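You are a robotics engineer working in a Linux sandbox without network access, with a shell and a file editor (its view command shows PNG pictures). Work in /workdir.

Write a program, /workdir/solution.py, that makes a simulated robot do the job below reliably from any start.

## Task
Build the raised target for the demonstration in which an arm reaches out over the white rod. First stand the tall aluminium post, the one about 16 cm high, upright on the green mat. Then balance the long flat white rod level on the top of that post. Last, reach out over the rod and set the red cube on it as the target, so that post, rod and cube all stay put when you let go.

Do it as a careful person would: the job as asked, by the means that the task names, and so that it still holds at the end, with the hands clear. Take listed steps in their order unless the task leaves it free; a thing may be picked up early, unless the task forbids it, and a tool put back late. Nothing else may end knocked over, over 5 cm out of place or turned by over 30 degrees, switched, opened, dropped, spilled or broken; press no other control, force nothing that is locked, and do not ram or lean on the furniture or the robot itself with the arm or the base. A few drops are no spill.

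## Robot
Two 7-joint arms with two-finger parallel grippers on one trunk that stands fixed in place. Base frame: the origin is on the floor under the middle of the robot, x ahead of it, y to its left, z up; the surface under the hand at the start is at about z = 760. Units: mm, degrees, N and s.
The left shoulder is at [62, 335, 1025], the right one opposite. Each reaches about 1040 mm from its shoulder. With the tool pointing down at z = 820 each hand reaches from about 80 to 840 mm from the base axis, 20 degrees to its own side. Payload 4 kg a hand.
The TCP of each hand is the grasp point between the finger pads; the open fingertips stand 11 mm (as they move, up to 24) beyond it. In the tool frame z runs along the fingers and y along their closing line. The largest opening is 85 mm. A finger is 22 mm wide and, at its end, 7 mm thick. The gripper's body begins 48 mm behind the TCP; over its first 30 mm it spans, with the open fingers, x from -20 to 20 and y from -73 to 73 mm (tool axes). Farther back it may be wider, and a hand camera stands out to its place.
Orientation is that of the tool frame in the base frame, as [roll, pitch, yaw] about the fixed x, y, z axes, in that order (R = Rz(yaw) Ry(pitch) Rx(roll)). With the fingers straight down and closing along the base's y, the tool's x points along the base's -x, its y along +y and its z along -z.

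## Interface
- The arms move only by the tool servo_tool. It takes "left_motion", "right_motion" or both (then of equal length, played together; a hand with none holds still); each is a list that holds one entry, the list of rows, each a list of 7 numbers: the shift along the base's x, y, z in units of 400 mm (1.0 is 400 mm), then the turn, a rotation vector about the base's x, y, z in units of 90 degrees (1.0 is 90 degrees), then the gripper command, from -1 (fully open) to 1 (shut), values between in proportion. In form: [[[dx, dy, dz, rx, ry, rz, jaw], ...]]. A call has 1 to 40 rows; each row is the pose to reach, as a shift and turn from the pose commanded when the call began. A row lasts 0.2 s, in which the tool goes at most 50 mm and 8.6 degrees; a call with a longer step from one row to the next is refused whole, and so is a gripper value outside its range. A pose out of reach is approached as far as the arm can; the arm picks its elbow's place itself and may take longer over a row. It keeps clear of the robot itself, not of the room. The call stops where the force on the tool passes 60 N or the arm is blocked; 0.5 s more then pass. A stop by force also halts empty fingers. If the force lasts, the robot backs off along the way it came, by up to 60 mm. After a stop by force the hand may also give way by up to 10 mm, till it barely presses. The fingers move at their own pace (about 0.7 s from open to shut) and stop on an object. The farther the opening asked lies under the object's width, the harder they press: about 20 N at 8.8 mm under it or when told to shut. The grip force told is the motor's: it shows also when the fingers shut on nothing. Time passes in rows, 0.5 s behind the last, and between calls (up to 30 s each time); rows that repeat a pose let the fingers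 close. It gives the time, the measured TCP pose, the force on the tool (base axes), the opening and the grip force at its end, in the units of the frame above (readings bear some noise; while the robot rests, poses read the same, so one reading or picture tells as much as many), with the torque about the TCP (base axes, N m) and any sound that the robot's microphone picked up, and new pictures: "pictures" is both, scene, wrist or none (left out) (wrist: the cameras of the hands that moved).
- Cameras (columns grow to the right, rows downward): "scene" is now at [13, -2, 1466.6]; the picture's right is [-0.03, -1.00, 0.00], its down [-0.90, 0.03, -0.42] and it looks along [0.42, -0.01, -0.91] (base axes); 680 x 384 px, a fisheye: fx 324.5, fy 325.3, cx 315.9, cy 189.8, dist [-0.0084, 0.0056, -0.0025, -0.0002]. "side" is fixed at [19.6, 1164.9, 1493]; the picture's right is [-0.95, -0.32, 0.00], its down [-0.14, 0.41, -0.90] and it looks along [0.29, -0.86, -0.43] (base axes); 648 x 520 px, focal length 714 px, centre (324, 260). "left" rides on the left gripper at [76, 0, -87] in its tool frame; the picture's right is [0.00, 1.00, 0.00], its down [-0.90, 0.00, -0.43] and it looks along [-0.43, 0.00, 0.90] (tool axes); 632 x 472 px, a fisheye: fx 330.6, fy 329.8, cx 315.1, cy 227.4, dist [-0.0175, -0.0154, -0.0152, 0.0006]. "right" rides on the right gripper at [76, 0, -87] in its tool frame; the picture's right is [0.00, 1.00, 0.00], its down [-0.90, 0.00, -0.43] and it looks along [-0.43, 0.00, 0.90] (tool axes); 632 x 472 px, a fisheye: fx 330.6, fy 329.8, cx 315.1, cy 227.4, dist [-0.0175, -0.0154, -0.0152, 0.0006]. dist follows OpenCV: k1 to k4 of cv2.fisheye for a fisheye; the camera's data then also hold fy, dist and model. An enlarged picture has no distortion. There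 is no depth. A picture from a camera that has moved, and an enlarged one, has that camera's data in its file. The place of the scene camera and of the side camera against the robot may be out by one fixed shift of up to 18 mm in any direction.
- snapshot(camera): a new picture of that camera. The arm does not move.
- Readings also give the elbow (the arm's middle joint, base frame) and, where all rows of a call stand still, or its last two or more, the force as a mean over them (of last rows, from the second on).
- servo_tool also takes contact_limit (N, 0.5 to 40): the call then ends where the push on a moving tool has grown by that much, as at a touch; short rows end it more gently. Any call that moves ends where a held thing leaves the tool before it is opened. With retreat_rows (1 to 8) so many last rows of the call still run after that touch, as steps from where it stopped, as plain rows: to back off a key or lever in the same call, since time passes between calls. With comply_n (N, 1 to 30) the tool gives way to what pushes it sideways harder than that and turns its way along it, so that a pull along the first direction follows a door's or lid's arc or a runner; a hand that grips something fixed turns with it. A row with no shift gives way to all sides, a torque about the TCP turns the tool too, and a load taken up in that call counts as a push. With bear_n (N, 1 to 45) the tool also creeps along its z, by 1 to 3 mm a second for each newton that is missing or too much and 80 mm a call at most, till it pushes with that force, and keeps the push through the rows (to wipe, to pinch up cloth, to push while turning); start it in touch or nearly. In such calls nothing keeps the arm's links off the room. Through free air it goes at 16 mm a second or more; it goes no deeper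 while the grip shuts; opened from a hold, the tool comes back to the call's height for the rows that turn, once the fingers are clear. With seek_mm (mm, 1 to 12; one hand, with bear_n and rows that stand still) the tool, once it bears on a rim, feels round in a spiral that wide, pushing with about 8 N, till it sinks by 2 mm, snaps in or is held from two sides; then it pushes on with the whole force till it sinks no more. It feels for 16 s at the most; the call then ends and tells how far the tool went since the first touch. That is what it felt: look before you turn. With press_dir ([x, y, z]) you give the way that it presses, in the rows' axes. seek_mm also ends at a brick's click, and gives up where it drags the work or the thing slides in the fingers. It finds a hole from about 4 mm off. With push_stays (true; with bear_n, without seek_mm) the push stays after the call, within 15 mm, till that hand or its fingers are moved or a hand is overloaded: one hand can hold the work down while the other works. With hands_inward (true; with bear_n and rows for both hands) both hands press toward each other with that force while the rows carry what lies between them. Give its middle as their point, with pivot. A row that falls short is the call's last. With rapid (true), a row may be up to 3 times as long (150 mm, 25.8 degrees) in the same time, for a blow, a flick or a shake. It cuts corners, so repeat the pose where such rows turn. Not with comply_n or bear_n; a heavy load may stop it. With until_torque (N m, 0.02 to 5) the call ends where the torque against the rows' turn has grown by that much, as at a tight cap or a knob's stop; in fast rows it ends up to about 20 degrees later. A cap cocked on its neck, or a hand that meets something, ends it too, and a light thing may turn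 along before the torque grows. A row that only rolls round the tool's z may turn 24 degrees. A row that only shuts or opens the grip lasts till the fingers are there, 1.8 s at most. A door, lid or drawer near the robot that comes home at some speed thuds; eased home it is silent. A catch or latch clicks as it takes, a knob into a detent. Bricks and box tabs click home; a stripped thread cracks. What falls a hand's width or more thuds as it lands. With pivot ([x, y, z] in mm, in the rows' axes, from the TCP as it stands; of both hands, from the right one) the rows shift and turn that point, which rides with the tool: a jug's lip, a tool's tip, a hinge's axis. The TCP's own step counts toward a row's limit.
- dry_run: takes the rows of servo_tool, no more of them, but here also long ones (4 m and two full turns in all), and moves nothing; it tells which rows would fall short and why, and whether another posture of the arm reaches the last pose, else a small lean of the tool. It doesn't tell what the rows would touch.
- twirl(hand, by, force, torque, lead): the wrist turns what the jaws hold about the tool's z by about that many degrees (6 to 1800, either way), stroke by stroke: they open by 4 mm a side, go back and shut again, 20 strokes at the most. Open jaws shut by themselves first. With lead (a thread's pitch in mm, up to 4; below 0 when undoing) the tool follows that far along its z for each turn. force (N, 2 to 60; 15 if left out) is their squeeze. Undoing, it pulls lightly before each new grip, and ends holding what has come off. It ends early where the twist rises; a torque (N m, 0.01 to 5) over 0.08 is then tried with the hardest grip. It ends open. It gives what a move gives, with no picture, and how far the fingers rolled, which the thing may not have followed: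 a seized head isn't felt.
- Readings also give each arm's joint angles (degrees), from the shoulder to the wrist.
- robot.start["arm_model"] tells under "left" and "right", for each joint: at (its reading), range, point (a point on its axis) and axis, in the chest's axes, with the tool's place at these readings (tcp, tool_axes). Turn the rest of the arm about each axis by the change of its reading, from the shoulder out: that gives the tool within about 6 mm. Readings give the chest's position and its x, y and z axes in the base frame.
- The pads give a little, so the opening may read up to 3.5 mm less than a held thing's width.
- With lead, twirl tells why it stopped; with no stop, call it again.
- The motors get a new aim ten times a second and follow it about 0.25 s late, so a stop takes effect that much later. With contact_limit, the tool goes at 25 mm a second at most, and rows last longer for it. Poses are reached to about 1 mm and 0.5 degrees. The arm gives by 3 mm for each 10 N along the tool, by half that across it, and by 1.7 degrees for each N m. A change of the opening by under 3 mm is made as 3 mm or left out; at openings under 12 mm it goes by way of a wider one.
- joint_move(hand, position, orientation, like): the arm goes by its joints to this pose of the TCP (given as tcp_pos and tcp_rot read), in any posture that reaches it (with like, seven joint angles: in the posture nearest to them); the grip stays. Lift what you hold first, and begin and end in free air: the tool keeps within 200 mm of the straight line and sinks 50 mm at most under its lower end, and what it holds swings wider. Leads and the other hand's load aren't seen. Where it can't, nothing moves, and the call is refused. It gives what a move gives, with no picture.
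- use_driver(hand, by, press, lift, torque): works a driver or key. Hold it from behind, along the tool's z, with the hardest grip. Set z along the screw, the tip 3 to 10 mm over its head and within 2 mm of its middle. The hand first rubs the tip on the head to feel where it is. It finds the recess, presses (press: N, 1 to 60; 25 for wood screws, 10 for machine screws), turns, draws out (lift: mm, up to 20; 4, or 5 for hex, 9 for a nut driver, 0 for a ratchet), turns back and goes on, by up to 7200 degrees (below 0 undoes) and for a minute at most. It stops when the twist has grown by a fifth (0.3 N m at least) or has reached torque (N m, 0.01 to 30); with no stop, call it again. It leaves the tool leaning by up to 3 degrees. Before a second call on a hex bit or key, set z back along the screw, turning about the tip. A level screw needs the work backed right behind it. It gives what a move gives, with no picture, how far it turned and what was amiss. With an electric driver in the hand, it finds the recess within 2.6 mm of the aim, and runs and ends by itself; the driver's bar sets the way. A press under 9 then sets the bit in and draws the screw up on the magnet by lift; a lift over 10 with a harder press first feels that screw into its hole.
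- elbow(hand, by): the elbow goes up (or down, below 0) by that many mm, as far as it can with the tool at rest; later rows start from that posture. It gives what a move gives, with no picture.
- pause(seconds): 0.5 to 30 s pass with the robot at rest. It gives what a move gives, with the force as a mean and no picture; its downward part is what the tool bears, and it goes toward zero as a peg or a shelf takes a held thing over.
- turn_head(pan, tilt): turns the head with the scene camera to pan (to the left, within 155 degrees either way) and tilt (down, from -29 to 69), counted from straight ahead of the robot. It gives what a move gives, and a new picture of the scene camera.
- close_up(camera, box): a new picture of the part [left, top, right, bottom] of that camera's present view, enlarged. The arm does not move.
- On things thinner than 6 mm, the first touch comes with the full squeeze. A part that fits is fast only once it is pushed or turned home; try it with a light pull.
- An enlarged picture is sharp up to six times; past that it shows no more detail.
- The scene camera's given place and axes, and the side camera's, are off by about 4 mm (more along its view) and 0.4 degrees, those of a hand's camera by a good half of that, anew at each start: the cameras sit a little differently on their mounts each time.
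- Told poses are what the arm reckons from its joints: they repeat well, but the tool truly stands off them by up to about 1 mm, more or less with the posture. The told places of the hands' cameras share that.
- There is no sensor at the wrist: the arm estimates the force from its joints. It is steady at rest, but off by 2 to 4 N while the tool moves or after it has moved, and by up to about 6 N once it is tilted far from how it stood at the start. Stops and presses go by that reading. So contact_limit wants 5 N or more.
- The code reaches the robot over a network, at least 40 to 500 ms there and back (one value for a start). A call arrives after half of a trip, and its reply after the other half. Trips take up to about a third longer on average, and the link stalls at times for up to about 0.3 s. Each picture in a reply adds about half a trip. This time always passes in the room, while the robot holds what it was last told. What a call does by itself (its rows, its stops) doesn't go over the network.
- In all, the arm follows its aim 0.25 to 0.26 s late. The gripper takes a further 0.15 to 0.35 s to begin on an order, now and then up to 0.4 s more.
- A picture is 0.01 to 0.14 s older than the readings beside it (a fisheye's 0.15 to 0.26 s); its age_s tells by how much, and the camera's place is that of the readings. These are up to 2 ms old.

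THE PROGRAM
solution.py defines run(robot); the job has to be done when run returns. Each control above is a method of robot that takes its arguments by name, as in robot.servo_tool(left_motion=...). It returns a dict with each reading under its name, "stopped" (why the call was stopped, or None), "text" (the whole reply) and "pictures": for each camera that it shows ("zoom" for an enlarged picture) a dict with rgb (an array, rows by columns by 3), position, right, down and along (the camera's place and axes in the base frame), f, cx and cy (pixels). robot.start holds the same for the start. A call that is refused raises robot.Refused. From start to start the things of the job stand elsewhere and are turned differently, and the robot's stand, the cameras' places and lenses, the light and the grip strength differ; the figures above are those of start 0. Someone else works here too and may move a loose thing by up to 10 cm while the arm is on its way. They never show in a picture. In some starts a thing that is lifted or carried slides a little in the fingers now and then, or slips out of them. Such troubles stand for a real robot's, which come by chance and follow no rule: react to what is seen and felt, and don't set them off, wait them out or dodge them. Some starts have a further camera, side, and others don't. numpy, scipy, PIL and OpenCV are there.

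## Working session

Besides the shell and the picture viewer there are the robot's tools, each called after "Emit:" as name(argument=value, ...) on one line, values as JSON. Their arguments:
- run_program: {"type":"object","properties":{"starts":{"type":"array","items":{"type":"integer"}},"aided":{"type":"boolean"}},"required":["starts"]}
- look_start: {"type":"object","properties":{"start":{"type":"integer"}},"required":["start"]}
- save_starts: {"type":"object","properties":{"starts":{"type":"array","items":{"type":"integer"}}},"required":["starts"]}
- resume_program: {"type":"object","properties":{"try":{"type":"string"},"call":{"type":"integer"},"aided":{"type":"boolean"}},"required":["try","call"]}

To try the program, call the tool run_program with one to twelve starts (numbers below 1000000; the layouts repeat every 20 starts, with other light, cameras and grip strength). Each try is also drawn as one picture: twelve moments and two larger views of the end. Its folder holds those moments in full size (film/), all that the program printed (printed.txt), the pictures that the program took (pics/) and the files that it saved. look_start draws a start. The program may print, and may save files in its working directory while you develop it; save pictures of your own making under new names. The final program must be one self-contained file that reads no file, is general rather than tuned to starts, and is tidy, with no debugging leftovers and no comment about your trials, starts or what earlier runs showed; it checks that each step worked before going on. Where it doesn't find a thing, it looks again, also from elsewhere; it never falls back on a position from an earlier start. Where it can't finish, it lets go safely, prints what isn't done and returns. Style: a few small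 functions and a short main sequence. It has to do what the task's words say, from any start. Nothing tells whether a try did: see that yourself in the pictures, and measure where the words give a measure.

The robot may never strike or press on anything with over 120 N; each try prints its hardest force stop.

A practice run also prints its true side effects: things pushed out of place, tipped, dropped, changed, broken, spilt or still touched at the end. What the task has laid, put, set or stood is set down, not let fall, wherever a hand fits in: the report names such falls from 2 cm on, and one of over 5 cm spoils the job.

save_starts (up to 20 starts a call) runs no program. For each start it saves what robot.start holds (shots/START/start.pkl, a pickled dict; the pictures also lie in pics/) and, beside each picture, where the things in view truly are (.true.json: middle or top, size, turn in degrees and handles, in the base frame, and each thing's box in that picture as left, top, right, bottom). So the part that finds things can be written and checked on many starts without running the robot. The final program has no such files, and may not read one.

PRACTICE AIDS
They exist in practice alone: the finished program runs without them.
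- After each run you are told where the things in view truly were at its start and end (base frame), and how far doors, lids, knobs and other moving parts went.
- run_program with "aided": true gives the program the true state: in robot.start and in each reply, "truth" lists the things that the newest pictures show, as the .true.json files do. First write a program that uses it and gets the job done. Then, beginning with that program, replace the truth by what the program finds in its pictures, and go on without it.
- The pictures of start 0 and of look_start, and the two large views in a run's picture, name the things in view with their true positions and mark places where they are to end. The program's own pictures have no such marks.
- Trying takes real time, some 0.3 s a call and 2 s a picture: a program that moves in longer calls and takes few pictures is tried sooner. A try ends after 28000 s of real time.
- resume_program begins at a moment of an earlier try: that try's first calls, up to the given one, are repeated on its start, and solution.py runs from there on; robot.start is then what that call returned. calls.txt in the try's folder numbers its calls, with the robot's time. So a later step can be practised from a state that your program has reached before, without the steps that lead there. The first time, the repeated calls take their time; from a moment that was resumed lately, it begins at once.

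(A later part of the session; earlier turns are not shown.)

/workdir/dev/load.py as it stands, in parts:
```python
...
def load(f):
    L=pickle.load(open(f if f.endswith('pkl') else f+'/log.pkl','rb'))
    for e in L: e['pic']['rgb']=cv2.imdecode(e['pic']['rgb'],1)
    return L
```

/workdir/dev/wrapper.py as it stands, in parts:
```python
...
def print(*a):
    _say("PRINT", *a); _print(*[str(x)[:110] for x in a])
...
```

```bash
cd /workdir; ls; ls dev; cat dev/mk.sh; sed -n 1,380p dev/core.py
```

```text
__pycache__
dev
pics
runs
shots
solution.py
start0
a.png
aided.py
core.py
core_v1.py
core_v2.py
fail.py
fits.py
geo.py
load.py
lyset.pkl
m_left_0.png
m_left_1.png
m_left_2.png
m_left_3.png
m_right_0.png
m_right_1.png
m_right_2.png
m_right_3.png
m_scene_0.png
m_scene_1.png
m_scene_2.png
m_scene_3.png
m_side_0.png
m_side_1.png
m_side_2.png
m_side_3.png
mk.sh
mont.py
o.txt
o2.txt
ov.py
over.py
postset.pkl
rect.py
rodset.pkl
rodset.py
show.py
summ.py
t1.py
t10.py
t11.py
t12.py
t13.py
t14.py
t15.py
t2.py
t3.py
t4.py
t5.py
t6.py
t7.py
t8.py
t9.py
tg.py
tl.py
topple.py
tr.py
vis.py
wrapper.py
x1.py
x2.py
#!/bin/sh
cd /workdir; cat dev/core.py dev/wrapper.py "$@" > solution.py; python -m py_compile solution.py && wc -l dev/core.py
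"""Stand the post on the mat, balance the rod on the post and set the cube on the rod.

A pose is [x, y, z, yaw, pitch] in mm and degrees, the pitch tipping the top toward the yaw.
A hand's x points to its camera and its z up the wrist; the rod is long in x, the post in z.
"""
import collections
import contextlib
import itertools

import cv2
import numpy as np
from numpy.linalg import norm
from scipy.spatial.transform import Rotation

TABLE, MAT, TRAVEL_HEIGHT, LIFTING_REACH = 760.0, 763.0, 1040.0, 930.0
WORK_MIDDLE, WORK_EXTENT = np.array([630.0, 20, TABLE]), np.array([440, 460])
SHOULDERS = {"right": np.array([62.0, -335, 1025]), "left": np.array([62.0, 335, 1025])}
SIZES = {"post": np.array([40, 40, 160]), "rod": np.array([454, 40, 8]), "cube": np.array([30, 30, 30])}
SUPPORTS = {"rod": "post", "cube": "rod"}
PITCHES = {"post": [(0, 0), (90, 90)], "rod": [(0, 0), (2, 40)], "cube": [(0, 0)]}
ATTEMPTS = 14
RANDOM = np.random.default_rng(0)


class Setback(Exception):
    """A step did not work, and the table has to be looked at anew."""


def require(condition, complaint):
    if not condition:
        raise Setback(complaint)


# Poses

def wrap(angle, period=360):
    return (angle + period / 2) % period - period / 2


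def axes(pose):
    return Rotation.from_euler("yz", pose[..., :2:-1], degrees=True)


def shifted(pose, own=(0, 0, 0), up=0):
    return np.r_[pose[:3] + axes(pose).apply(own) + [0, 0, up], pose[3:]]


def at_height(pose, z):
    return np.r_[pose[:2], z, pose[3:]]


def offset(pose, origin):
    return axes(origin).inv().apply(pose[..., :3] - origin[:3])


def carried(rider, old, new):
    """Where the rider gets to as something fixed to it goes from the old pose to the new."""
    return np.r_[shifted(new, offset(rider, old))[:3], rider[3:] + new[3:] - old[3:]]


def apart(a, b):
    return norm(a[..., :2] - b[..., :2], axis=-1)


def half_height(kind, pitch):
    length, _, height = SIZES[kind]
    return (length * np.abs(np.sin(np.radians(pitch))) + height * np.abs(np.cos(np.radians(pitch)))) / 2


def corners(kind, pose, margin):
    box = np.array(list(itertools.product((-1, 1), repeat=3))) * (SIZES[kind] / 2 + margin)
    return pose[:3] + axes(pose).apply(box)


def lies(pose):
    return abs(pose[4]) > 60


def namings(kind, pose):
    """The poses that a symmetric thing has all at once."""
    if kind == "rod":
        return [pose, np.r_[pose[:3], pose[3] + 180, -pose[4]]]
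    if lies(pose):
        return [np.r_[pose[:3], pose[3] + turn, pitch] for turn in (0, 180) for pitch in (90, -90)]
    return [pose + [0, 0, 0, turn, 0] for turn in (0, 90, 180, 270)]


# Vision: the edges of a thing's known shape are fitted to those in a picture

def edge(line, normal, spacing, behind=(0, 0, 0), signed=True):
    """Samples of a line with its bright side on the left, seen while `behind` faces away.

    The shorter the normal of its face, the less the line counts when it is seen at a slant.
    """
    rows = []
    for a, b in zip(np.array(line[:-1], float), np.array(line[1:], float)):
        count = max(1, round(norm(b - a) / spacing))
        rows += [[*(a + (b - a) * (i + 0.5) / count), *(b - a) / norm(b - a), *normal, *behind, signed]
                 for i in range(count)]
    return np.array(rows)


def copies(edges, axis, angles):
    turns = [Rotation.from_euler(axis, angle, degrees=True) for angle in angles]
    return np.vstack([np.c_[turn.apply(edges[:, :12].reshape(-1, 3)).reshape(-1, 12), edges[:, 12]]
                      for turn in turns])


def post_edges():
    slot = [(20, -4.1), (15.7, -4.1), (15.7, -10), (13.2, -10), (7.8, -4.4)]
    slot += [(x, -y) for x, y in slot[::-1]]
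    hole = [(12.8, 12.8), (12.8, 17.8), (17.8, 17.8), (17.8, 12.8), (12.8, 12.8)]
    bore = [(0, 3.4), (2.4, 2.4), (3.4, 0)]
    end = [edge([(x, y, 80) for x, y in line], (0, 0, 0.17), 4) for line in (slot, hole, bore)]
    side = [edge([(20, -4.1, -78), (20, -4.1, 78)], (1, 0, 0), 6),
            edge([(20, 19.6, -78), (20, 19.6, 78)], (1, 0, 0), 12, signed=False),
            edge([(20, -19, 80), (20, -5, 80)], (1, 0, 0), 3, signed=False),
            edge([(20, 5, 80), (20, 19, 80)], (1, 0, 0), 3, signed=False)]
    return copies(copies(np.vstack(end + side), "z", (0, 90, 180, 270)), "x", (0, 180))


def foot_edges():
    """What shows of the post under the rod."""
    edges = post_edges()
    height, upright, signed = edges[:, 2], np.abs(edges[:, 5]) > 0.9, edges[:, 12] > 0
    return edges[(upright & (height < 40)) | ((height < -79) & ~signed)]


def rod_edges():
    """The flanks and ends of the bright band that the rod is from afar."""
    side = edge([(-205, -17, 0), (205, -17, 0)], (0, 0, 1), 5)
    return copies(np.vstack([side, end_edges()]), "z", (0, 180))


def end_edges():
    return edge([(227, -16, -1), (227, 16, -1)], (0, 0, 1), 1.6)


def rim_edges():
    """The rod's sharp rims around its middle."""
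    return copies(edge([(-90, -20, 4), (90, -20, 4)], (0, 0, 1), 3), "z", (0, 180))


def cube_edges():
    outline = edge([(-13, -14.8, 14.8), (13, -14.8, 14.8)], (0, 0, 1), 4, behind=(0, -1, 0))
    face = copies(outline, "z", (0, 90, 180, 270))
    return np.vstack([copies(face, "x", (0, 90, 180, 270)), copies(face, "y", (90, 270))])


Model = collections.namedtuple("Model", "name kind edges blurs least_score")
Fit = collections.namedtuple("Fit", "margin pose")
SEARCH_LIMITS = {"post": (20, 20, 20, 20), "rod": (100, 14, 14, 3), "cube": (12, 12, 10, 45)}
MODELS = {model.name: model for model in (
    Model("post", "post", post_edges(), (2.5, 1.2, 0.5), 0.42),
    Model("post in the hand", "post", post_edges(), (2.5, 1.2, 0.5), 0.3),
    Model("post's foot", "post", foot_edges(), (2.5, 1.2, 0.5), 0.5),
    Model("rod", "rod", rod_edges(), (4, 3), 0.52),
    Model("rod's middle", "rod", rim_edges(), (1, 0.5), 0.3),
    Model("rod's end", "rod", end_edges(), (3, 1), 0.6),
    Model("cube", "cube", cube_edges(), (2.5, 1.2, 0.5), 0.48))}


def camera_axes(picture):
    return np.array([picture["right"], picture["down"], picture["along"]])


def pixels(picture, x, y, z):
    """Columns and rows of points that are given in the camera's axes."""
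    if picture.get("model") == "fisheye":
        radius = np.sqrt(x * x + y * y) + 1e-6
        angle = np.arctan2(radius, z)
        scale = angle * np.polyval(np.float32([*picture["dist"][::-1], 1]), angle * angle) / radius
    else:
        scale = 1 / np.maximum(z, 1)
    return (picture["cx"] + picture["f"] * x * scale,
            picture["cy"] + picture.get("fy", picture["f"]) * y * scale)


def project(picture, points):
    local = (points - picture["position"]) @ camera_axes(picture).T
    return np.stack(pixels(picture, *np.moveaxis(local, -1, 0)), -1).astype(np.float32)


def sample(image, picture, points):
    return cv2.remap(np.float32(image), project(picture, points), None, cv2.INTER_LINEAR)


def snapshot(robot, camera):
    return dict(robot.snapshot(camera=camera)["pictures"][camera], camera=camera)


def enlarged(robot, picture, points):
    """A close-up of the part of a snapshot that shows the points."""
    spots, size = project(picture, points), np.array(picture["rgb"].shape[1::-1])
    box = np.r_[np.clip(spots.min(0), 0, size - 40), np.clip(spots.max(0), 40, size)]
    return robot.close_up(camera=picture["camera"], box=box.astype(int).tolist())["pictures"]["zoom"]


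def colours(picture):
    """Where a picture has the green of the mat, and its brightness."""
    r, g, b = np.moveaxis(cv2.GaussianBlur(np.float32(picture["rgb"]), (0, 0), 1), -1, 0)
    return (g > 1.5 * r + 8) & (g > 0.75 * b), r + g + b


def looks_like_metal(picture, pose):
    green, brightness = colours(picture)
    body = pose[:3] + axes(pose).apply(RANDOM.uniform(-0.45, 0.45, (400, 3)) * SIZES["post"])
    return sample(green | (brightness < 0.2 * np.percentile(brightness, 95)), picture, body[None]).mean() < 0.4


def edge_field(picture, model, pose, blur_mm):
    """The gradient of redness or brightness, scaled so that faint edges count almost as much as strong ones."""
    r, g, b = np.moveaxis(np.float32(picture["rgb"]), -1, 0)
    if model.kind == "cube":
        image = 0.15 * np.clip(2.5 * (r - np.maximum(g, b)) / (r + 12) - 0.3, 0, 1)
    else:
        image = np.log(r + g + b + 45)
    blur = max(0.9, blur_mm * picture["f"] / norm(pose[:3] - picture["position"]))
    field = blur * np.dstack(np.gradient(cv2.GaussianBlur(image, (0, 0), blur))[::-1])
    peak = cv2.dilate(norm(field, axis=2), np.ones((2 * int(blur) + 3,) * 2))
    return np.float32(field / (peak[..., None] + 0.008))


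def match(picture, field, model, poses, samples=None):
    """For each pose, how well the edges lie on those of the picture: 1 at best, 0 by chance."""
    edges = np.random.default_rng(0).permutation(model.edges)[:samples]
    turn = np.float32(camera_axes(picture) @ axes(poses).as_matrix()).swapaxes(0, 1)
    centre = np.float32(camera_axes(picture) @ (poses[:, :3] - picture["position"]).T)[..., None]
    point, tangent, normal, behind = (turn @ np.float32(edges[:, i:i + 3].T) for i in (0, 3, 6, 9))
    point += centre
    u, v = pixels(picture, *point)
    du, dv = np.subtract(pixels(picture, *(point + tangent)), (u, v))
    gu, gv = np.moveaxis(cv2.remap(field, u, v, cv2.INTER_LINEAR), -1, 0)
    across, along = (gu * dv - gv * du, gu * du + gv * dv) / (np.sqrt(du * du + dv * dv) + 1e-6)
    if model.name == "rod":
        return np.minimum(across[:, edges[:, 1] > 0].mean(1), across[:, edges[:, 1] < 0].mean(1))
    fit = np.where(edges[:, 12] > 0, across, np.abs(across) - np.abs(along))
    sight = point / norm(centre, axis=0)
    weight = np.clip(-5 * (sight * normal).sum(0), 0, 1) * ((sight * behind).sum(0) >= 0)
    return (fit * weight).sum(1) / (weight.sum(1) + 1e-6)


def scattered(pose, offsets):
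    """The poses at these offsets (along, across, up, yaw, pitch) from a pose."""
    turn = Rotation.from_euler("z", pose[3], degrees=True)
    return pose + np.c_[turn.apply(offsets[:, :3]), offsets[:, 3:]]


def refine(picture, model, guess, limits):
    """The best fit within the limits (along, across, up, yaw, pitch)."""
    mean, cover = np.zeros(5), np.eye(5) / 4
    for blur in model.blurs:
        field = edge_field(picture, model, guess, blur)
        cover = cover + np.eye(5) / 200
        for count in (1000, 160, 160, 160, 160, 160):
            trials = np.clip(RANDOM.multivariate_normal(mean, cover, count), -1, 1)
            best = trials[match(picture, field, model, scattered(guess, trials * limits)).argsort()[-16:]]
            cover = 0.3 * cover + 0.7 * (best - mean).T @ (best - mean) / len(best)
            mean = best.mean(0)
    pose = scattered(guess, mean[None] * limits)
    plausible = not lies(guess) or looks_like_metal(picture, pose[0])
    return Fit(plausible * match(picture, field, model, pose)[0] - model.least_score, pose[0])


def measure(picture, name, guess, limits):
    fit = refine(picture, MODELS[name], guess, limits)
    require(fit.margin > 0, f"the {name} is not where it was expected")
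    return fit.pose


def ranked(fits):
    return sorted(fits, key=lambda fit: -fit.margin)


def distinct(kind, poses):
    """Drops each pose that is close to an earlier one."""
    while len(poses):
        yield poses[0]
        poses = poses[(np.abs(offset(poses, poses[0])) > SIZES[kind] / 2 + 10).any(1)]


def shortlist(picture, model, poses):
    """The few distinct ones among many poses that fit the picture best."""
    field = edge_field(picture, model, poses.mean(0), model.blurs[0])
    for samples, keep in ((24 if model.kind == "rod" else 48, 2000), (300, 300)):
        parts = np.array_split(poses, len(poses) // 1000 + 1)
        scores = np.concatenate([match(picture, field, model, part, samples) for part in parts])
        poses = poses[scores.argsort()[:-keep:-1]]
    return itertools.islice(distinct(model.kind, poses), 4)


def closer_fit(robot, picture, model, guess, limits):
    """The best fit in a close-up. An upright post looks much alike at several turns, so each is tried."""
    zoom = enlarged(robot, picture, corners(model.kind, guess, 50))
    if model.kind != "post" or lies(guess):
        return refine(zoom, model, guess, limits / 2)
    guesses = (guess + [0, 0, 0, turn, 0] for turn in range(-36, 37, 18))
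    return ranked(refine(zoom, model, turned, limits * [1, 1, 1, 0.5, 1]) for turned in guesses)[0]


def search(robot, picture, kind, floor, extent, pitches):
    """The best fit of a thing resting within extent of the point floor, as judged in close-ups."""
    model, count = MODELS[kind], 200000
    pitch = RANDOM.uniform(*pitches, count)
    poses = np.c_[floor[:2] + extent * RANDOM.uniform(-1, 1, (count, 2)), floor[2] + half_height(kind, pitch),
                  RANDOM.uniform(-180, 180, count), pitch]
    limits = np.r_[SEARCH_LIMITS[kind], min(5, np.ptp(pitches))]
    fits = ranked(refine(picture, model, guess, limits) for guess in shortlist(picture, model, poses))
    rivals = np.array([fit.pose for fit in fits if fit.margin > fits[0].margin - 0.1])
    margin, pose = ranked(closer_fit(robot, picture, model, guess, limits) for guess in distinct(kind, rivals))[0]
    ray = pose[:3] - picture["position"]
    return Fit(margin, pose + np.r_[ray * (floor[2] + half_height(kind, pose[4]) - pose[2]) / ray[2], 0, 0])


def centred(robot, picture, rod):
    """The rod's pose, set along its length by close-ups of its ends."""
    fits = [refine(enlarged(robot, picture, corners("cube", shifted(pose, (227, 0, 0)), 45)),
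                   MODELS["rod's end"], pose, (25, 0, 0, 0, 0)) for pose in namings("rod", rod)]
    middles = np.array([fit.pose[:3] for fit in fits if fit.margin > 0])
    require(len(middles) and norm(middles[0] - middles[-1]) < 14, "the ends of the rod are unclear")
    return np.r_[middles.mean(0), rod[3:]]


# Arms

class Hand:
    """One arm, moved from pose to pose."""

    def __init__(self, robot, name):
        self.robot, self.name, self.shoulder = robot, name, SHOULDERS[name]
        self.opening, self.trail = 85, []
        self.pose = np.array([0, 0, 0, -120 * np.sign(self.shoulder[1]), 0])
        self.note(robot.start)

    def note(self, reply):
        tool = Rotation.from_euler("xyz", reply[self.name + "_tcp_rot"], degrees=True)
        self.turn = tool * Rotation.from_euler("x", 180, degrees=True)
        m = self.turn.as_matrix()
        yaw, pitch = np.degrees(np.arctan2([-m[0, 1], -m[2, 0]], [m[1, 1], m[2, 2]]))
        self.pose = np.r_[reply[self.name + "_tcp_pos"], self.pose[3] + wrap(yaw - self.pose[3]), pitch]
        self.width, self.elbow = reply[self.name + "_gripper_width"], reply[self.name + "_elbow"]

    def look(self):
        """A picture from the hand's camera, without the rows that its own palm fills."""
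        picture = snapshot(self.robot, self.name)
        palm = project(picture, shifted(self.pose, (18, 0, 48))[:3])
        return dict(picture, rgb=picture["rgb"][:int(palm[1])])

    def motion(self, poses):
        rows, last = [], np.zeros(3)
        for pose in poses:
            turn = (axes(pose) * self.turn.inv()).as_rotvec(degrees=True)
            last = min(turn, turn * (1 - 360 / max(norm(turn), 1e-6)), key=lambda way: norm(way - last))
            rows.append([*(pose[:3] - self.pose[:3]) / 400, *last / 90, 1 - 2 * self.opening / 85])
        return {self.name + "_motion": [np.array(rows).tolist()]}

    def servo(self, poses, **options):
        """Follows the poses and tells why the arm stopped early, if it did."""
        reply = self.robot.servo_tool(**self.motion(poses), **options)
        self.pose = poses[len(poses) // 2]
        self.note(reply)
        return reply["stopped"]

    def can_follow(self, path):
        poses = [pose for a, b in zip([self.pose] + path, path)
                 for pose in np.linspace(a, b, int(norm((b - a)[3:]) // 45) + 2)[1:]]
        return "fall short" not in self.robot.dry_run(**self.motion(poses))["text"]

    def move(self, goal, step=45, **options):
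        way = goal - self.pose
        count = int(1.5 * max(norm(way[:3]) / step, norm(way[3:]) / 7.5)) + 1
        share = np.linspace(0, 1, count + 1)[1:, None]
        for poses in np.array_split(self.pose + way * share ** 2 * (3 - 2 * share), (count + 29) // 30):
            stopped = self.servo(poses, **options)
            require(not stopped, stopped)
            if self.elbow[2] < 1020:
                self.note(self.robot.elbow(hand=self.name, by=200))

    def feel(self, expected):
        """Goes straight down to a touch; where that comes early, it tries a little to either side."""
```

```bash
cd /workdir; sed -n 380,740p dev/core.py; cat dev/wrapper.py
```

```text
        """Goes straight down to a touch; where that comes early, it tries a little to either side."""
        for aside in (0, 3, -3, 0):
            goal = shifted(expected, (0, aside, 0), up=-14)
            self.move(at_height(goal, min(self.pose[2] + 3, expected[2] + 18)), 20)
            touched = self.servo(np.linspace(self.pose, goal, 28)[1:], contact_limit=7)
            if self.pose[2] < expected[2] + 4:
                break
        return bool(touched)

    def grip(self, opening):
        self.opening = opening
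        self.servo([self.pose] * 4)

    def holds(self):
        self.grip(0)
        return self.width > 25

    def route(self, goal):
        """Out along the fingers to a safe height, across, and down to the goal."""
        if norm(goal - self.pose) < 70:
            return [goal]
        z = max(TRAVEL_HEIGHT, goal[2])
        out = shifted(self.pose, (0, 0, max(0, z - self.pose[2]) / 2))
        over = np.r_[shifted(goal, (0, 0, (z - goal[2]) / 3))[:2], z, goal[3], -abs(goal[4])]
        return [at_height(out, max(out[2], z)), over, goal]

    def travel(self, goal):
        for pose in self.route(goal):
            if norm(pose - self.pose) > 2:
                self.move(pose)

    def let_go(self, opening):
        self.grip(opening)
        self.trail = []
        self.move(shifted(self.pose, (0, 0, 80)), 20)

    def put_back(self):
        """Retraces the way with the held thing, and lowers it to a touch before letting go."""
        with contextlib.suppress(Setback):
            for pose in [at_height(self.pose, self.trail[-1][2])] + self.trail[:0:-1]:
                self.move(pose, 25)
            self.move(shifted(self.trail[0], up=12), 25)
        with contextlib.suppress(Setback):
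            self.move(at_height(self.pose, TABLE), 4, contact_limit=9)
        self.let_go(65)

    def park(self):
        """Moves aside empty-handed, into a posture with the elbow up."""
        if self.trail and self.holds():
            self.put_back()
        self.trail = []
        goal = np.array([380, 580 * np.sign(self.shoulder[1]), 1080, 0, 0])
        if norm(goal - self.pose) > 10:
            self.travel(goal)
            with contextlib.suppress(self.robot.Refused):
                self.note(self.robot.joint_move(hand=self.name, position=goal[:3].tolist(),
                                                orientation=[180, 0, 0], like=[-38, 13, 0, 88, 0, 78, 38]))


# The table as a whole

class Scene:
    """Where the things are, and which of them have been set down in their places."""

    def __init__(self, robot):
        self.robot, self.hands = robot, [Hand(robot, name) for name in SHOULDERS]
        self.things, self.placed, self.post_foot = {}, {}, np.zeros(5)
        self.grid = np.stack(np.mgrid[350:1120:4, -350:550:4, MAT:MAT + 1], -1)[:, :, 0]

    def park_all(self, but=None):
        for hand in self.hands:
            if hand is not but:
                hand.park()

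    def survey(self):
        """Looks over the table with the hands clear, and forgets the places that no longer hold."""
        self.park_all()
        self.robot.turn_head(pan=0, tilt=53)
        self.view = snapshot(self.robot, "scene")
        self.map_table()
        while self.placed and not self.confirm(list(self.placed)[-1]):
            self.placed.popitem()
        self.things = dict(self.placed)
        for kind in self.undone():
            self.find(kind, self.view)

    def undone(self):
        return [kind for kind in SIZES if kind not in self.placed]

    def confirm(self, kind):
        """Whether a thing is still where it was set down, which vouches for those under it as well."""
        pose = self.placed[kind]
        model = MODELS["post's foot" if kind == "post" else kind]
        fit = refine(enlarged(self.robot, self.view, corners(kind, pose, 70)), model, pose, (30, 30, 15, 5, 0))
        on_mat = self.to_rim.flat[apart(self.grid, fit.pose).argmin()] > 28
        return fit.margin > 0 and (on_mat or kind != "post")

    def find(self, kind, picture):
        """Tries the ways in which a thing may rest, the likelier ones counting more."""
        ways = [(WORK_MIDDLE, WORK_EXTENT, pitches) for pitches in PITCHES[kind]]
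        if SUPPORTS.get(kind) in self.placed:
            ways.insert(0, (shifted(self.goal(kind), up=-half_height(kind, 0)), 40, (0, 0)))
        if kind == "post" and self.post_foot.any():
            ways[1] = (at_height(self.post_foot, TABLE), 230, (90, 90))
        fits = [search(self.robot, picture, kind, *way) for way in ways]
        fits = ranked(Fit(fit.margin - 0.15 * rank, fit.pose) for rank, fit in enumerate(fits) if fit.margin > 0)
        if fits:
            self.things[kind] = fits[0].pose

    def find_from_elsewhere(self, kind):
        for hand, x in itertools.product(RANDOM.permutation(self.hands), (600, 400)):
            if kind not in self.things:
                side = np.sign(hand.shoulder[1])
                hand.travel(np.array([x, 300 * side, 1100, -45 * side, -15]))
                self.find(kind, hand.look())
                hand.park()
        require(kind in self.things, f"the {kind} is nowhere to be seen")

    def map_table(self):
        """Marks dark obstacles in the view, and on a grid how far inside the mat each point is."""
        green, brightness = colours(self.view)
        dark = (brightness < 0.5 * np.median(sample(brightness, self.view, self.grid))) & ~green
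        self.obstacles = cv2.GaussianBlur(np.float32(dark), (0, 0), 4)
        mat = cv2.medianBlur(np.uint8(sample(green, self.view, self.grid) > 0.5), 5)
        require(mat.any(), "the green mat is nowhere to be seen")
        cv2.fillConvexPoly(mat, cv2.convexHull(cv2.findNonZero(mat)), 1)
        self.to_rim = 4 * cv2.distanceTransform(mat, cv2.DIST_L2, 5)

    def room(self):
        """On the grid, the distance to the mat's rim or to anything on it but the post."""
        free = np.uint8(colours(self.view)[0])
        outline = cv2.convexHull(np.int32(project(self.view, corners("post", self.things["post"], 10))))
        cv2.fillConvexPoly(free, outline, 1)
        free = cv2.medianBlur(np.uint8(sample(free, self.view, self.grid) > 0.5), 3)
        return np.minimum(self.to_rim, 4 * cv2.distanceTransform(free, cv2.DIST_L2, 5))

    def goal(self, kind):
        """Where a thing belongs: the post on a free part of the mat in easy reach, the others over it."""
        if kind != "post":
            return shifted(self.placed[SUPPORTS[kind]], up=84 if kind == "rod" else 13)
        cost = np.minimum(*(apart(self.grid, shoulder) for shoulder in SHOULDERS.values()))
        cost += 20 * np.maximum(0, 62 - self.room())
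        for other, distance in (("cube", 220), ("rod", 140)):
            if other in self.things:
                cost += np.maximum(0, distance - apart(self.grid, self.things[other]))
        return np.r_[self.grid.reshape(-1, 3)[cost.argmin()] + [0, 0, 80], 0, 0]


# Planning

# A grip leans the hand back by so many degrees and stops so many mm short of the thing's axis.
# A lean below zero fetches a fallen post that is too far off to be stood up at once.
Grip = collections.namedtuple("Grip", "lean short cost")
GRIPS = {"post": [Grip(lean, 0, 0.6 * lean) for lean in (0, 20, 40, 55, 70, 85, 95)]
         + [Grip(lean, 15, 130) for lean in (70, 85)] + [Grip(lean, 0, 300) for lean in (-30, -45, -60)],
         "rod": [Grip(lean, lean / 5, 5 * lean) for lean in (0, 12, 24)],
         "cube": [Grip(lean, lean / 5.3, 0.6 * lean) for lean in (0, 15, 30, 45, 55)]}


def grasp(kind, pose, grip):
    """The pose of a hand that holds the thing with that grip."""
    lean = np.radians(grip.lean)
    height = (32 if kind == "post" else -4) + 24 * np.cos(lean) + 11 * abs(np.sin(lean))
    return shifted(pose, (-grip.short, 0, height), up=8 * lies(pose)) - [0, 0, 0, 0, grip.lean]


def lookout(kind, pick):
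    """A pose clear above a grasp, from which the hand's camera sees the whole thing."""
    if kind == "rod":
        return np.r_[pick[:2], pick[2] + 265, pick[3], -19]
    return shifted(pick, (0, 0, 105), up=70 * abs(np.sin(np.radians(pick[4]))))


def gap(kind, pose, centres, radii):
    """How far balls stay from a thing."""
    outside = np.maximum(0, np.abs(offset(centres, pose)) - SIZES[kind] / 2)
    return (norm(outside, axis=1) - radii).min()


HAND_BALLS = np.array([(0, side * y, z, r) for side in (-1, 1) for y, z, r in ((39, -8, 13), (49, 28, 22), (45, 60, 28))]
                      + [(0, 0, 110, 42), (-48, 0, 100, 28), (80, 0, 98, 25), (58, 25, 155, 26), (58, -25, 155, 26),
                         (0, 0, 170, 46), (0, 0, 240, 48), (0, 0, 310, 55)], float)


def strain(scene, hand, pose, others):
    """How awkward a hand's pose is: for its reach, the table, the other things and obstacles."""
    centres, radii = pose[:3] + axes(pose).apply(HAND_BALLS[:, :3]), HAND_BALLS[:, 3]
    reach = norm(centres[-1] - hand.shoulder)
    cost = max(0, reach - 680) + 50 * max(0, reach - 730) + max(0, 330 - reach)
    gaps = [gap(kind, scene.things[kind], centres, radii) for kind in others if kind in scene.things]
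    gaps.append((centres[:, 2] - radii - TABLE)[6:].min())
    cost += sum(0.3 * max(0, 30 - each) ** 2 for each in gaps)
    return cost + 20 * sample(scene.obstacles, scene.view, centres[None]).sum()


def facing(hand, pose):
    """The pose with its yaw counted the short way from the arm's direction, and the cost of that twist."""
    ahead = np.degrees(np.arctan2(*(pose[:2] - hand.shoulder[:2])[::-1]))
    twist = wrap(pose[3] - ahead)
    return np.r_[pose[:3], ahead + twist, pose[4]], 0.1 * abs(twist) + 2 * max(0, abs(twist) - 130)


def picks(scene, hand, kind, grip):
    others = set(SIZES) - {kind}
    for pose in namings(kind, scene.things[kind]):
        pose, cost = facing(hand, pose)
        pick = grasp(kind, pose, grip)
        upside_down = lies(pose) and apart(shifted(pose, (0, 0, 80)), scene.post_foot) < apart(pose, scene.post_foot)
        if -88 < pick[4] < 25 and (grip.lean < 0 or not upside_down):
            yield cost + sum(strain(scene, hand, at, others) for at in (pick, lookout(kind, pick))), pose


def places(scene, hand, kind, grip, goal):
    if grip.lean < 0:
        goal = np.r_[goal[:2], MAT + 20, 0, -90]
    for turn in range(0, 360, 180 if kind == "cube" else 15):
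        pose, cost = facing(hand, goal + [0, 0, 0, turn, 0])
        if kind == "rod":
            cost += 60 * abs(np.cos(np.radians(pose[3])))
            if "cube" in scene.things:
                cost += 2 * max(0, 140 - gap(kind, pose, at_height(scene.things["cube"], pose[2])[None], 0))
        yield cost + strain(scene, hand, shifted(grasp(kind, pose, grip), up=30), ()), pose


def drawn_in(hand, pick, place):
    """A stretched arm cannot lift, so a far thing first slides toward the shoulder, veering off the mat."""
    inward = (hand.shoulder - pick[:3]) * [1, 1, 0] * max(0, 1 - LIFTING_REACH / apart(pick, hand.shoulder))
    aside = np.cross([0, 0, 0.6], inward)
    return pick + np.r_[inward - aside * np.sign(aside @ (place - pick)[:3]), 0, 0]


def carry_path(hand, kind, pick, place):
    """The hand's way from a grasp to high over its place: toward the robot first, turning last."""
    z = max(pick[2], place[2]) + (80 if kind == "post" else 45)
    start = shifted(drawn_in(hand, pick, place), (0, 0, 40 * (kind == "cube")), up=12)
    if kind == "post":
        bend = np.r_[min(start[0], place[0]), start[1], z, (pick[3] + place[3]) / 2, place[4]]
    else:
        if kind == "rod":
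            place = shifted(place, (0, 85 * np.sign(offset(hand.shoulder, place)[1]), 0))
        bend = np.r_[place[:2], z, pick[3:]]
    return [start, at_height(start, z), bend, at_height(place, z)]


def plan(scene, kind, whim):
    """The hand, its grip and the thing's poses before and after, for the easiest way that is in reach.

    Where none is, the last pose is None and the way leads only to a closer look.
    """
    options, goal = [], scene.goal(kind)
    for hand, grip in itertools.product(scene.hands, GRIPS[kind]):
        ends = sorted(places(scene, hand, kind, grip, goal), key=lambda option: option[0])[:2]
        for (start_cost, start), (end_cost, end) in itertools.product(picks(scene, hand, kind, grip), ends):
            cost = grip.cost + start_cost + end_cost + 0.15 * abs(end[3] - start[3])
            options.append((cost + whim * RANDOM.random(), hand, grip, start, end))
    options.sort(key=lambda option: option[0])
    for whole, (_, hand, grip, start, end) in itertools.product((True, False), options[:20]):
        pick, place = grasp(kind, start, grip), grasp(kind, end, grip)
        rest = [pick, *carry_path(hand, kind, pick, place), place] if whole else []
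        scene.park_all(but=hand)
        if hand.can_follow(hand.route(lookout(kind, pick)) + rest):
            return hand, grip, start, end if whole else None
    raise Setback(f"the {kind} is out of reach")


# Steps

def approach(scene, kind, whim):
    """Brings a hand over the thing, planning anew until its camera finds the thing as planned."""
    for _ in range(4):
        hand, grip, start, end = plan(scene, kind, whim)
        hand.opening = 85 if kind == "post" else 68
        hand.travel(lookout(kind, grasp(kind, start, grip)))
        pitch, play = abs(start[4]), 6 if 0 < abs(start[4]) < 90 else 0
        floor = shifted(start, up=-half_height(kind, pitch))
        picture, pitches = hand.look(), (max(0, pitch - play), pitch + play)
        margin, seen = search(scene.robot, picture, kind, floor, 130, pitches)
        require(margin > 0, f"the {kind} is gone from where it was seen")
        scene.things[kind] = seen
        seen = min(namings(kind, seen), key=lambda pose: norm(wrap(pose[3:] - start[3:])))
        seen = np.r_[seen[:3], start[3] + wrap(seen[3] - start[3]), seen[4]]
        if norm(seen - start) < 12 and end is not None:
            return hand, grip, centred(scene.robot, picture, seen) if kind == "rod" else seen, end
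    raise Setback(f"the {kind} does not stay within reach")


def take(hand, kind, grip, pose):
    """Closes in on the thing, looking on the way, and grips it. Gives its pose in the grip."""
    model, limits = ("rod's middle", (0, 10, 6, 3, 0)) if kind == "rod" else (kind, (7, 7, 7, 6, 0))
    hand.move(shifted(grasp(kind, pose, grip), (0, 0, 55)), 30)
    pose = at_height(measure(hand.look(), model, pose, limits), pose[2])
    pick = grasp(kind, pose, grip)
    hand.move(shifted(pick, up=10 * (kind == "rod")), contact_limit=8)
    measure(hand.look(), "post in the hand" if kind == "post" else model, pose, limits)
    if kind == "rod":
        hand.grip(56)
        hand.move(shifted(hand.pose, up=3.5) if hand.feel(pick) else pick)
    require(norm(hand.pose - pick) < 9, f"the hand does not get to the {kind}")
    hand.grip(0)
    if abs(hand.width - SIZES[kind][1]) > 4:
        hand.let_go(70)
        raise Setback(f"the grip on the {kind} failed")
    hand.trail = [hand.pose]
    return np.r_[shifted(pose, (0, offset(hand.pose, pose)[1], 0))[:3], hand.pose[3], pose[4]]


def put(scene, hand, kind, held, end):
    """Lowers the held thing by feel onto its place and lets go."""
    if kind == "post" and not lies(end):
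        held = measure(hand.look(), "post in the hand", shifted(held, up=-7), (16, 4, 9, 3, 18))
    elif kind == "rod":
        post = scene.placed.pop("post")
        end = np.r_[measure(hand.look(), "post", post, (10, 10, 8, 6, 0))[:2], end[2:]]
        scene.placed["post"] = np.r_[end[:2], post[2:]]
    place = carried(hand.pose, held, end)
    hand.move(at_height(place, hand.pose[2]), 20)
    require(apart(hand.pose, place) < 4, f"the place for the {kind} is out of reach")
    require(hand.feel(place) and hand.pose[2] < place[2] + 14, f"the {kind} does not come to rest on its place")
    require(hand.width > 25, f"the {kind} slipped out")
    left = at_height(carried(end, place, hand.pose), end[2])
    hand.let_go(SIZES[kind][1] + 24)
    if not lies(end):
        scene.placed[kind] = np.r_[left[:4], 0]


def transfer(scene, kind, whim):
    scene.find_from_elsewhere(kind)
    hand, grip, start, end = approach(scene, kind, whim)
    start = take(hand, kind, grip, start)
    pick, foot = hand.pose, scene.post_foot if lies(start) else start
    try:
        for pose in carry_path(hand, kind, pick, carried(pick, start, end)):
            hand.move(pose, 22)
            hand.trail.append(pose)
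    finally:
        if kind == "post":
            scene.post_foot = carried(foot, pick, hand.pose)
    put(scene, hand, kind, carried(start, pick, hand.pose), end)


def run(robot):
    scene, setbacks = Scene(robot), 0
    for attempt in range(ATTEMPTS + 1):
        try:
            scene.survey()
            if not scene.undone() or attempt == ATTEMPTS:
                break
            transfer(scene, scene.undone()[0], whim=10 * max(0, setbacks - 1))
        except (Setback, robot.Refused) as setback:
            setbacks += 1
            print("Setback:", setback)
    print("Not in place: " + ", ".join(scene.undone()) if scene.undone() else "Post, rod and cube are in place.")


# ---- development logging (not part of the final program)
import pickle, sys, time, traceback
np.set_printoptions(suppress=True, precision=1, linewidth=220)
_N = {"post": "aluminium profile post", "rod": "white rod", "cube": "red cube"}
_LOG, _T, _OUT = [], {}, []
def _say(*a): _OUT.append(" ".join(str(x) for x in a))
def _where():
    return ">".join(f.name for f in traceback.extract_stack() if f.name in ("survey", "find_from_elsewhere", "approach", "take", "aim_post", "aim_rod", "aim_cube", "put", "put_back", "park", "confirm", "turn_over"))
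class _Proxy:
    def __init__(s, r): s.r = r; s.start = r.start; s.Refused = r.Refused; s.n = 0
    def __getattr__(s, name):
        def call(**k):
            s.n += 1
            r = getattr(s.r, name)(**k)
            for t in r.get("truth") or []:
                for kind, n in _N.items():
                    if t["name"] == n:
                        new = np.r_[t["centre"], t["yaw"], t["tilt"]]
                        if kind not in _T or np.abs(new - _T[kind]).max() > 1.5: _say("   TRUTH", kind, new)
                        _T[kind] = new
            if name in ("snapshot", "close_up"):
                for c, p in r["pictures"].items():
                    p["id"] = len(_LOG)
                    _LOG.append(dict(tag=_where() + ("_zoom" if c == "zoom" else ""), cam=k["camera"], pic=p, truth=dict(_T), call=s.n,
                                     **{a: b for a, b in r.items() if "tcp" in a or "width" in a}))
            elif name == "dry_run":
                if "fall short" in r["text"]: _say("   dry", list(k)[0], r["text"][:160])
            elif name not in ("turn_head", "pause"):
                h = k.get("hand") or list(k)[0].split("_")[0]
                _say(f"#{s.n} {r['clock']:.1f} {_where()} {name} {h}", np.array(r[h + "_tcp_pos"]), np.array(r[h + "_tcp_rot"]).round(), "w", r[h + "_gripper_width"], "F", np.array(r[h + "_contact_force"]).round(),
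                     "e", round(r[h + "_elbow"][2]), "q", np.round(r[h + "_joint angles"]).astype(int), "lim" if "contact_limit" in k else "", (r["stopped"] or "")[:90])
            return r
        return call
_refine = refine
def refine(picture, model, guess, limits):
    fit = _refine(picture, model, guess, limits)
    kind, pose, err = model.kind, fit.pose, ""
    if kind in _T:
        t = _T[kind]; err = np.r_[offset(pose, np.r_[t[:4], 0]) if kind == "rod" else pose[:3] - t[:3], wrap(pose[3] - t[3], 180 if kind == "rod" else 90)]
    _say(f"   fit {_where()} pic{picture.get('id')} {model.name} {fit.margin + model.least_score:.2f}", pose, "err", err)
    return fit
_centred = centred
def centred(robot, picture, rod):
    out = _centred(robot, picture, rod)
    if "rod" in _T: _say("CENTRED before", offset(rod, np.r_[_T["rod"][:4], 0]), "after", offset(out, np.r_[_T["rod"][:4], 0]))
    return out
_plan = plan
def plan(scene, kind, *a):
    out = _plan(scene, kind, *a); _say("PLAN", kind, out[0].name, out[1].lean, round(out[1].short), *out[2:]); return out
_print = print
def print(*a):
    _say("PRINT", *a); _print(*[str(x)[:110] for x in a])
_run = run
def run(robot):
    try:
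        robot = _Proxy(robot)
        if "_before" in globals(): _before(robot)
        _run(robot)
    finally:
        open("log.txt", "w").write("\n".join(_OUT) + "\n")
        for e in _LOG: e["pic"] = dict(e["pic"], rgb=cv2.imencode(".png", e["pic"]["rgb"])[1])
        pickle.dump(_LOG, open("log.pkl", "wb"))
```

```bash
cd /workdir; python - <<'E'
import pickle,glob,numpy as np
np.set_printoptions(suppress=True,precision=0,linewidth=200)
for s in range(20):
    d=pickle.load(open(f'shots/{s}/start.pkl','rb'))
    print(s,*[ (np.array(d[h+'_tcp_pos']),np.array(d[h+'_tcp_rot']),np.array(d[h+'_joint angles'])) for h in ('right','left')])
d=pickle.load(open('shots/0/start.pkl','rb'))
print(d['arm_model']['right'])
E
ls -t runs | head -12
```

```text
0 (array([ 445., -312., 1099.]), array([180.,   0., 180.]), array([-49.,  29., -83.,  84.,  29.,  92., 147.])) (array([ 453.,   80., 1083.]), array([180.,   0., 180.]), array([ 19.,  23., -21.,  73.,   8.,  86., 141.]))
1 (array([ 423., -180., 1144.]), array([180.,   0., 180.]), array([ -2.,  13., -32.,  76.,   7.,  93., 151.])) (array([ 434.,  154., 1062.]), array([180.,   0., 180.]), array([ -7.,  20., -46.,  86.,  14.,  80., 141.]))
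2 (array([ 417., -194., 1154.]), array([ 180.,    0., -180.]), array([-14.,  14., -47.,  75.,  10.,  95., 149.])) (array([ 346.,  148., 1161.]), array([180.,   0., 180.]), array([ 12.,   4., -22.,  81.,   2.,  95., 146.]))
3 (array([ 417., -195., 1087.]), array([180.,   0., 180.]), array([-25.,  19., -63.,  87.,  16.,  84., 142.])) (array([ 428.,  168., 1077.]), array([-180.,    0., -180.]), array([ -1.,  15., -33.,  86.,   8.,  82., 148.]))
4 (array([ 376., -265., 1122.]), array([180.,   0., 180.]), array([119., -28.,  73.,  93.,  26.,  95., 135.])) (array([ 454.,   71., 1068.]), array([-180.,   -0.,  180.]), array([ 22.,  24., -18.,  74.,   7.,  84., 141.]))
5 (array([ 407., -214., 1155.]), array([180.,   0., 180.]), array([-31.,  17., -68.,  78.,  15.,  96., 145.])) (array([ 414.,  200., 1164.]), array([ 180.,    0., -180.]), array([ -6.,  11., -34.,  74.,   6.,  96., 153.]))
6 (array([ 392., -240., 1111.]), array([180.,   0., 180.]), array([-46.,  26., -92.,  89.,  26.,  92., 134.])) (array([ 436.,  145., 1072.]), array([-180.,    0.,  180.]), array([  0.,  18., -36.,  83.,  11.,  82., 143.]))
7 (array([ 402., -222., 1129.]), array([ 180.,    0., -180.]), array([-39.,  21., -81.,  83.,  21.,  93., 139.])) (array([ 355.,  124., 1165.]), array([ 180.,    0., -180.]), array([ 27.,   7.,  -9.,  78.,   1.,  96., 144.]))
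8 (array([ 353., -129., 1160.]), array([180.,   0., 180.]), array([ 32.,   6.,  -2.,  80.,   0.,  95., 146.])) (array([ 424.,  177., 1074.]), array([-180.,    0., -180.]), array([ -7.,  15., -39.,  87.,  10.,  81., 148.]))
9 (array([ 438., -139., 1107.]), array([-180.,    0.,  180.]), array([  5.,  18., -32.,  77.,   9.,  88., 145.])) (array([ 401.,  224., 1123.]), array([-180.,    0.,  180.]), array([-40.,  26., -89.,  85.,  26.,  94., 134.]))
10 (array([ 421., -186., 1069.]), array([180.,   0., 180.]), array([-25.,  22., -67.,  88.,  21.,  83., 137.])) (array([ 425.,  176., 1106.]), array([-180.,   -0.,  180.]), array([-21.,  22., -65.,  81.,  20.,  89., 138.]))
11 (array([ 435., -326., 1116.]), array([180.,   0., 180.]), array([-53.,  31., -90.,  83.,  31.,  96., 146.])) (array([ 540.,   62., 1090.]), array([180.,   0., 180.]), array([ 21.,  36., -19.,  50.,  11.,  95., 144.]))
12 (array([ 426., -174., 1143.]), array([180.,   0., 180.]), array([ -1.,  14., -33.,  75.,   8.,  93., 150.])) (array([ 495.,  224., 1059.]), array([-180.,    0., -180.]), array([ -6.,  22., -29.,  80.,  10.,  81., 157.]))
13 (array([ 401., -226., 1156.]), array([-180.,    0., -180.]), array([-28.,  11., -56.,  79.,   9.,  95., 153.])) (array([ 368.,   80., 1156.]), array([-180.,    0., -180.]), array([ 39.,  11.,  -0.,  74.,   0.,  95., 141.]))
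14 (array([ 398., -230., 1138.]), array([-180.,    0.,  180.]), array([-42.,  24., -89.,  83.,  25.,  96., 136.])) (array([ 440.,  134., 1074.]), array([ 180.,    0., -180.]), array([ -0.,  20., -40.,  81.,  13.,  83., 140.]))
15 (array([ 439., -136., 1068.]), array([-180.,    0., -180.]), array([ -2.,  21., -42.,  82.,  14.,  82., 140.])) (array([ 348.,  143., 1158.]), array([-180.,    0.,  180.]), array([ 12.,   5., -23.,  81.,   2.,  94., 145.]))
16 (array([ 431., -161., 1093.]), array([-180.,    0., -180.]), array([-10.,  19., -49.,  82.,  14.,  86., 142.])) (array([ 419.,  188., 1139.]), array([-180.,    0., -180.]), array([ -9.,  13., -40.,  78.,   8.,  92., 150.]))
17 (array([ 390., -243., 1124.]), array([180.,   0., 180.]), array([-48.,  22., -89.,  87.,  22.,  92., 140.])) (array([ 348.,  143., 1165.]), array([-180.,    0.,  180.]), array([ 25.,   4.,  -9.,  80.,   1.,  96., 146.]))
18 (array([ 480., -256., 1057.]), array([180.,   0., 180.]), array([-30.,  28., -64.,  84.,  25.,  84., 146.])) (array([ 430.,  163., 1089.]), array([ 180.,    0., -180.]), array([-13.,  20., -53.,  83.,  16.,  85., 140.]))
19 (array([ 404., -220., 1130.]), array([180.,   0., 180.]), array([-38.,  21., -81.,  83.,  21.,  93., 140.])) (array([ 432.,  158., 1062.]), array([-180.,    0.,  180.]), array([-10.,  20., -49.,  86.,  15.,  80., 140.]))
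{'at': [-48.59, 29.13, -83.23, 84.16, 28.97, 91.75, 147.18], 'range': [[-175.0, 175.0], [-126.0, 126.0], [-175.0, 175.0], [2.0, 145.0], [-175.0, 175.0], [-117.0, 117.0], [-175.0, 175.0]], 'point': [[60.0, -330.0, -128.4], [56.0, -333.6, 0.0], [118.9, -414.6, 183.8], [183.6, -486.7, 370.6], [355.9, -369.7, 380.4], [444.9, -312.4, 383.7], [445.1, -312.2, 216.3]], 'axis': [[0.0, 0.0, 1.0], [0.75, 0.6614, 0.0], [-0.322, 0.3651, -0.8735], [-0.4853, 0.7286, 0.4834], [-0.8415, -0.5394, -0.0318], [-0.5396, 0.8419, -0.0008], [-0.0016, -0.0001, 1.0]], 'slides': [False, False, False, False, False, False, False], 'tcp': [445.3, -312.2, 74.2], 'tool_axes': [[-1.0, 0.0028, -0.0016], [0.0028, 1.0, 0.0001], [0.0016, 0.0001, -1.0]]}
023_start31
023_start23
023_start28
023_start33
023_start24
023_start26
022_start30
021_start30
020_start30
019_start16
019_start30
019_start19
```

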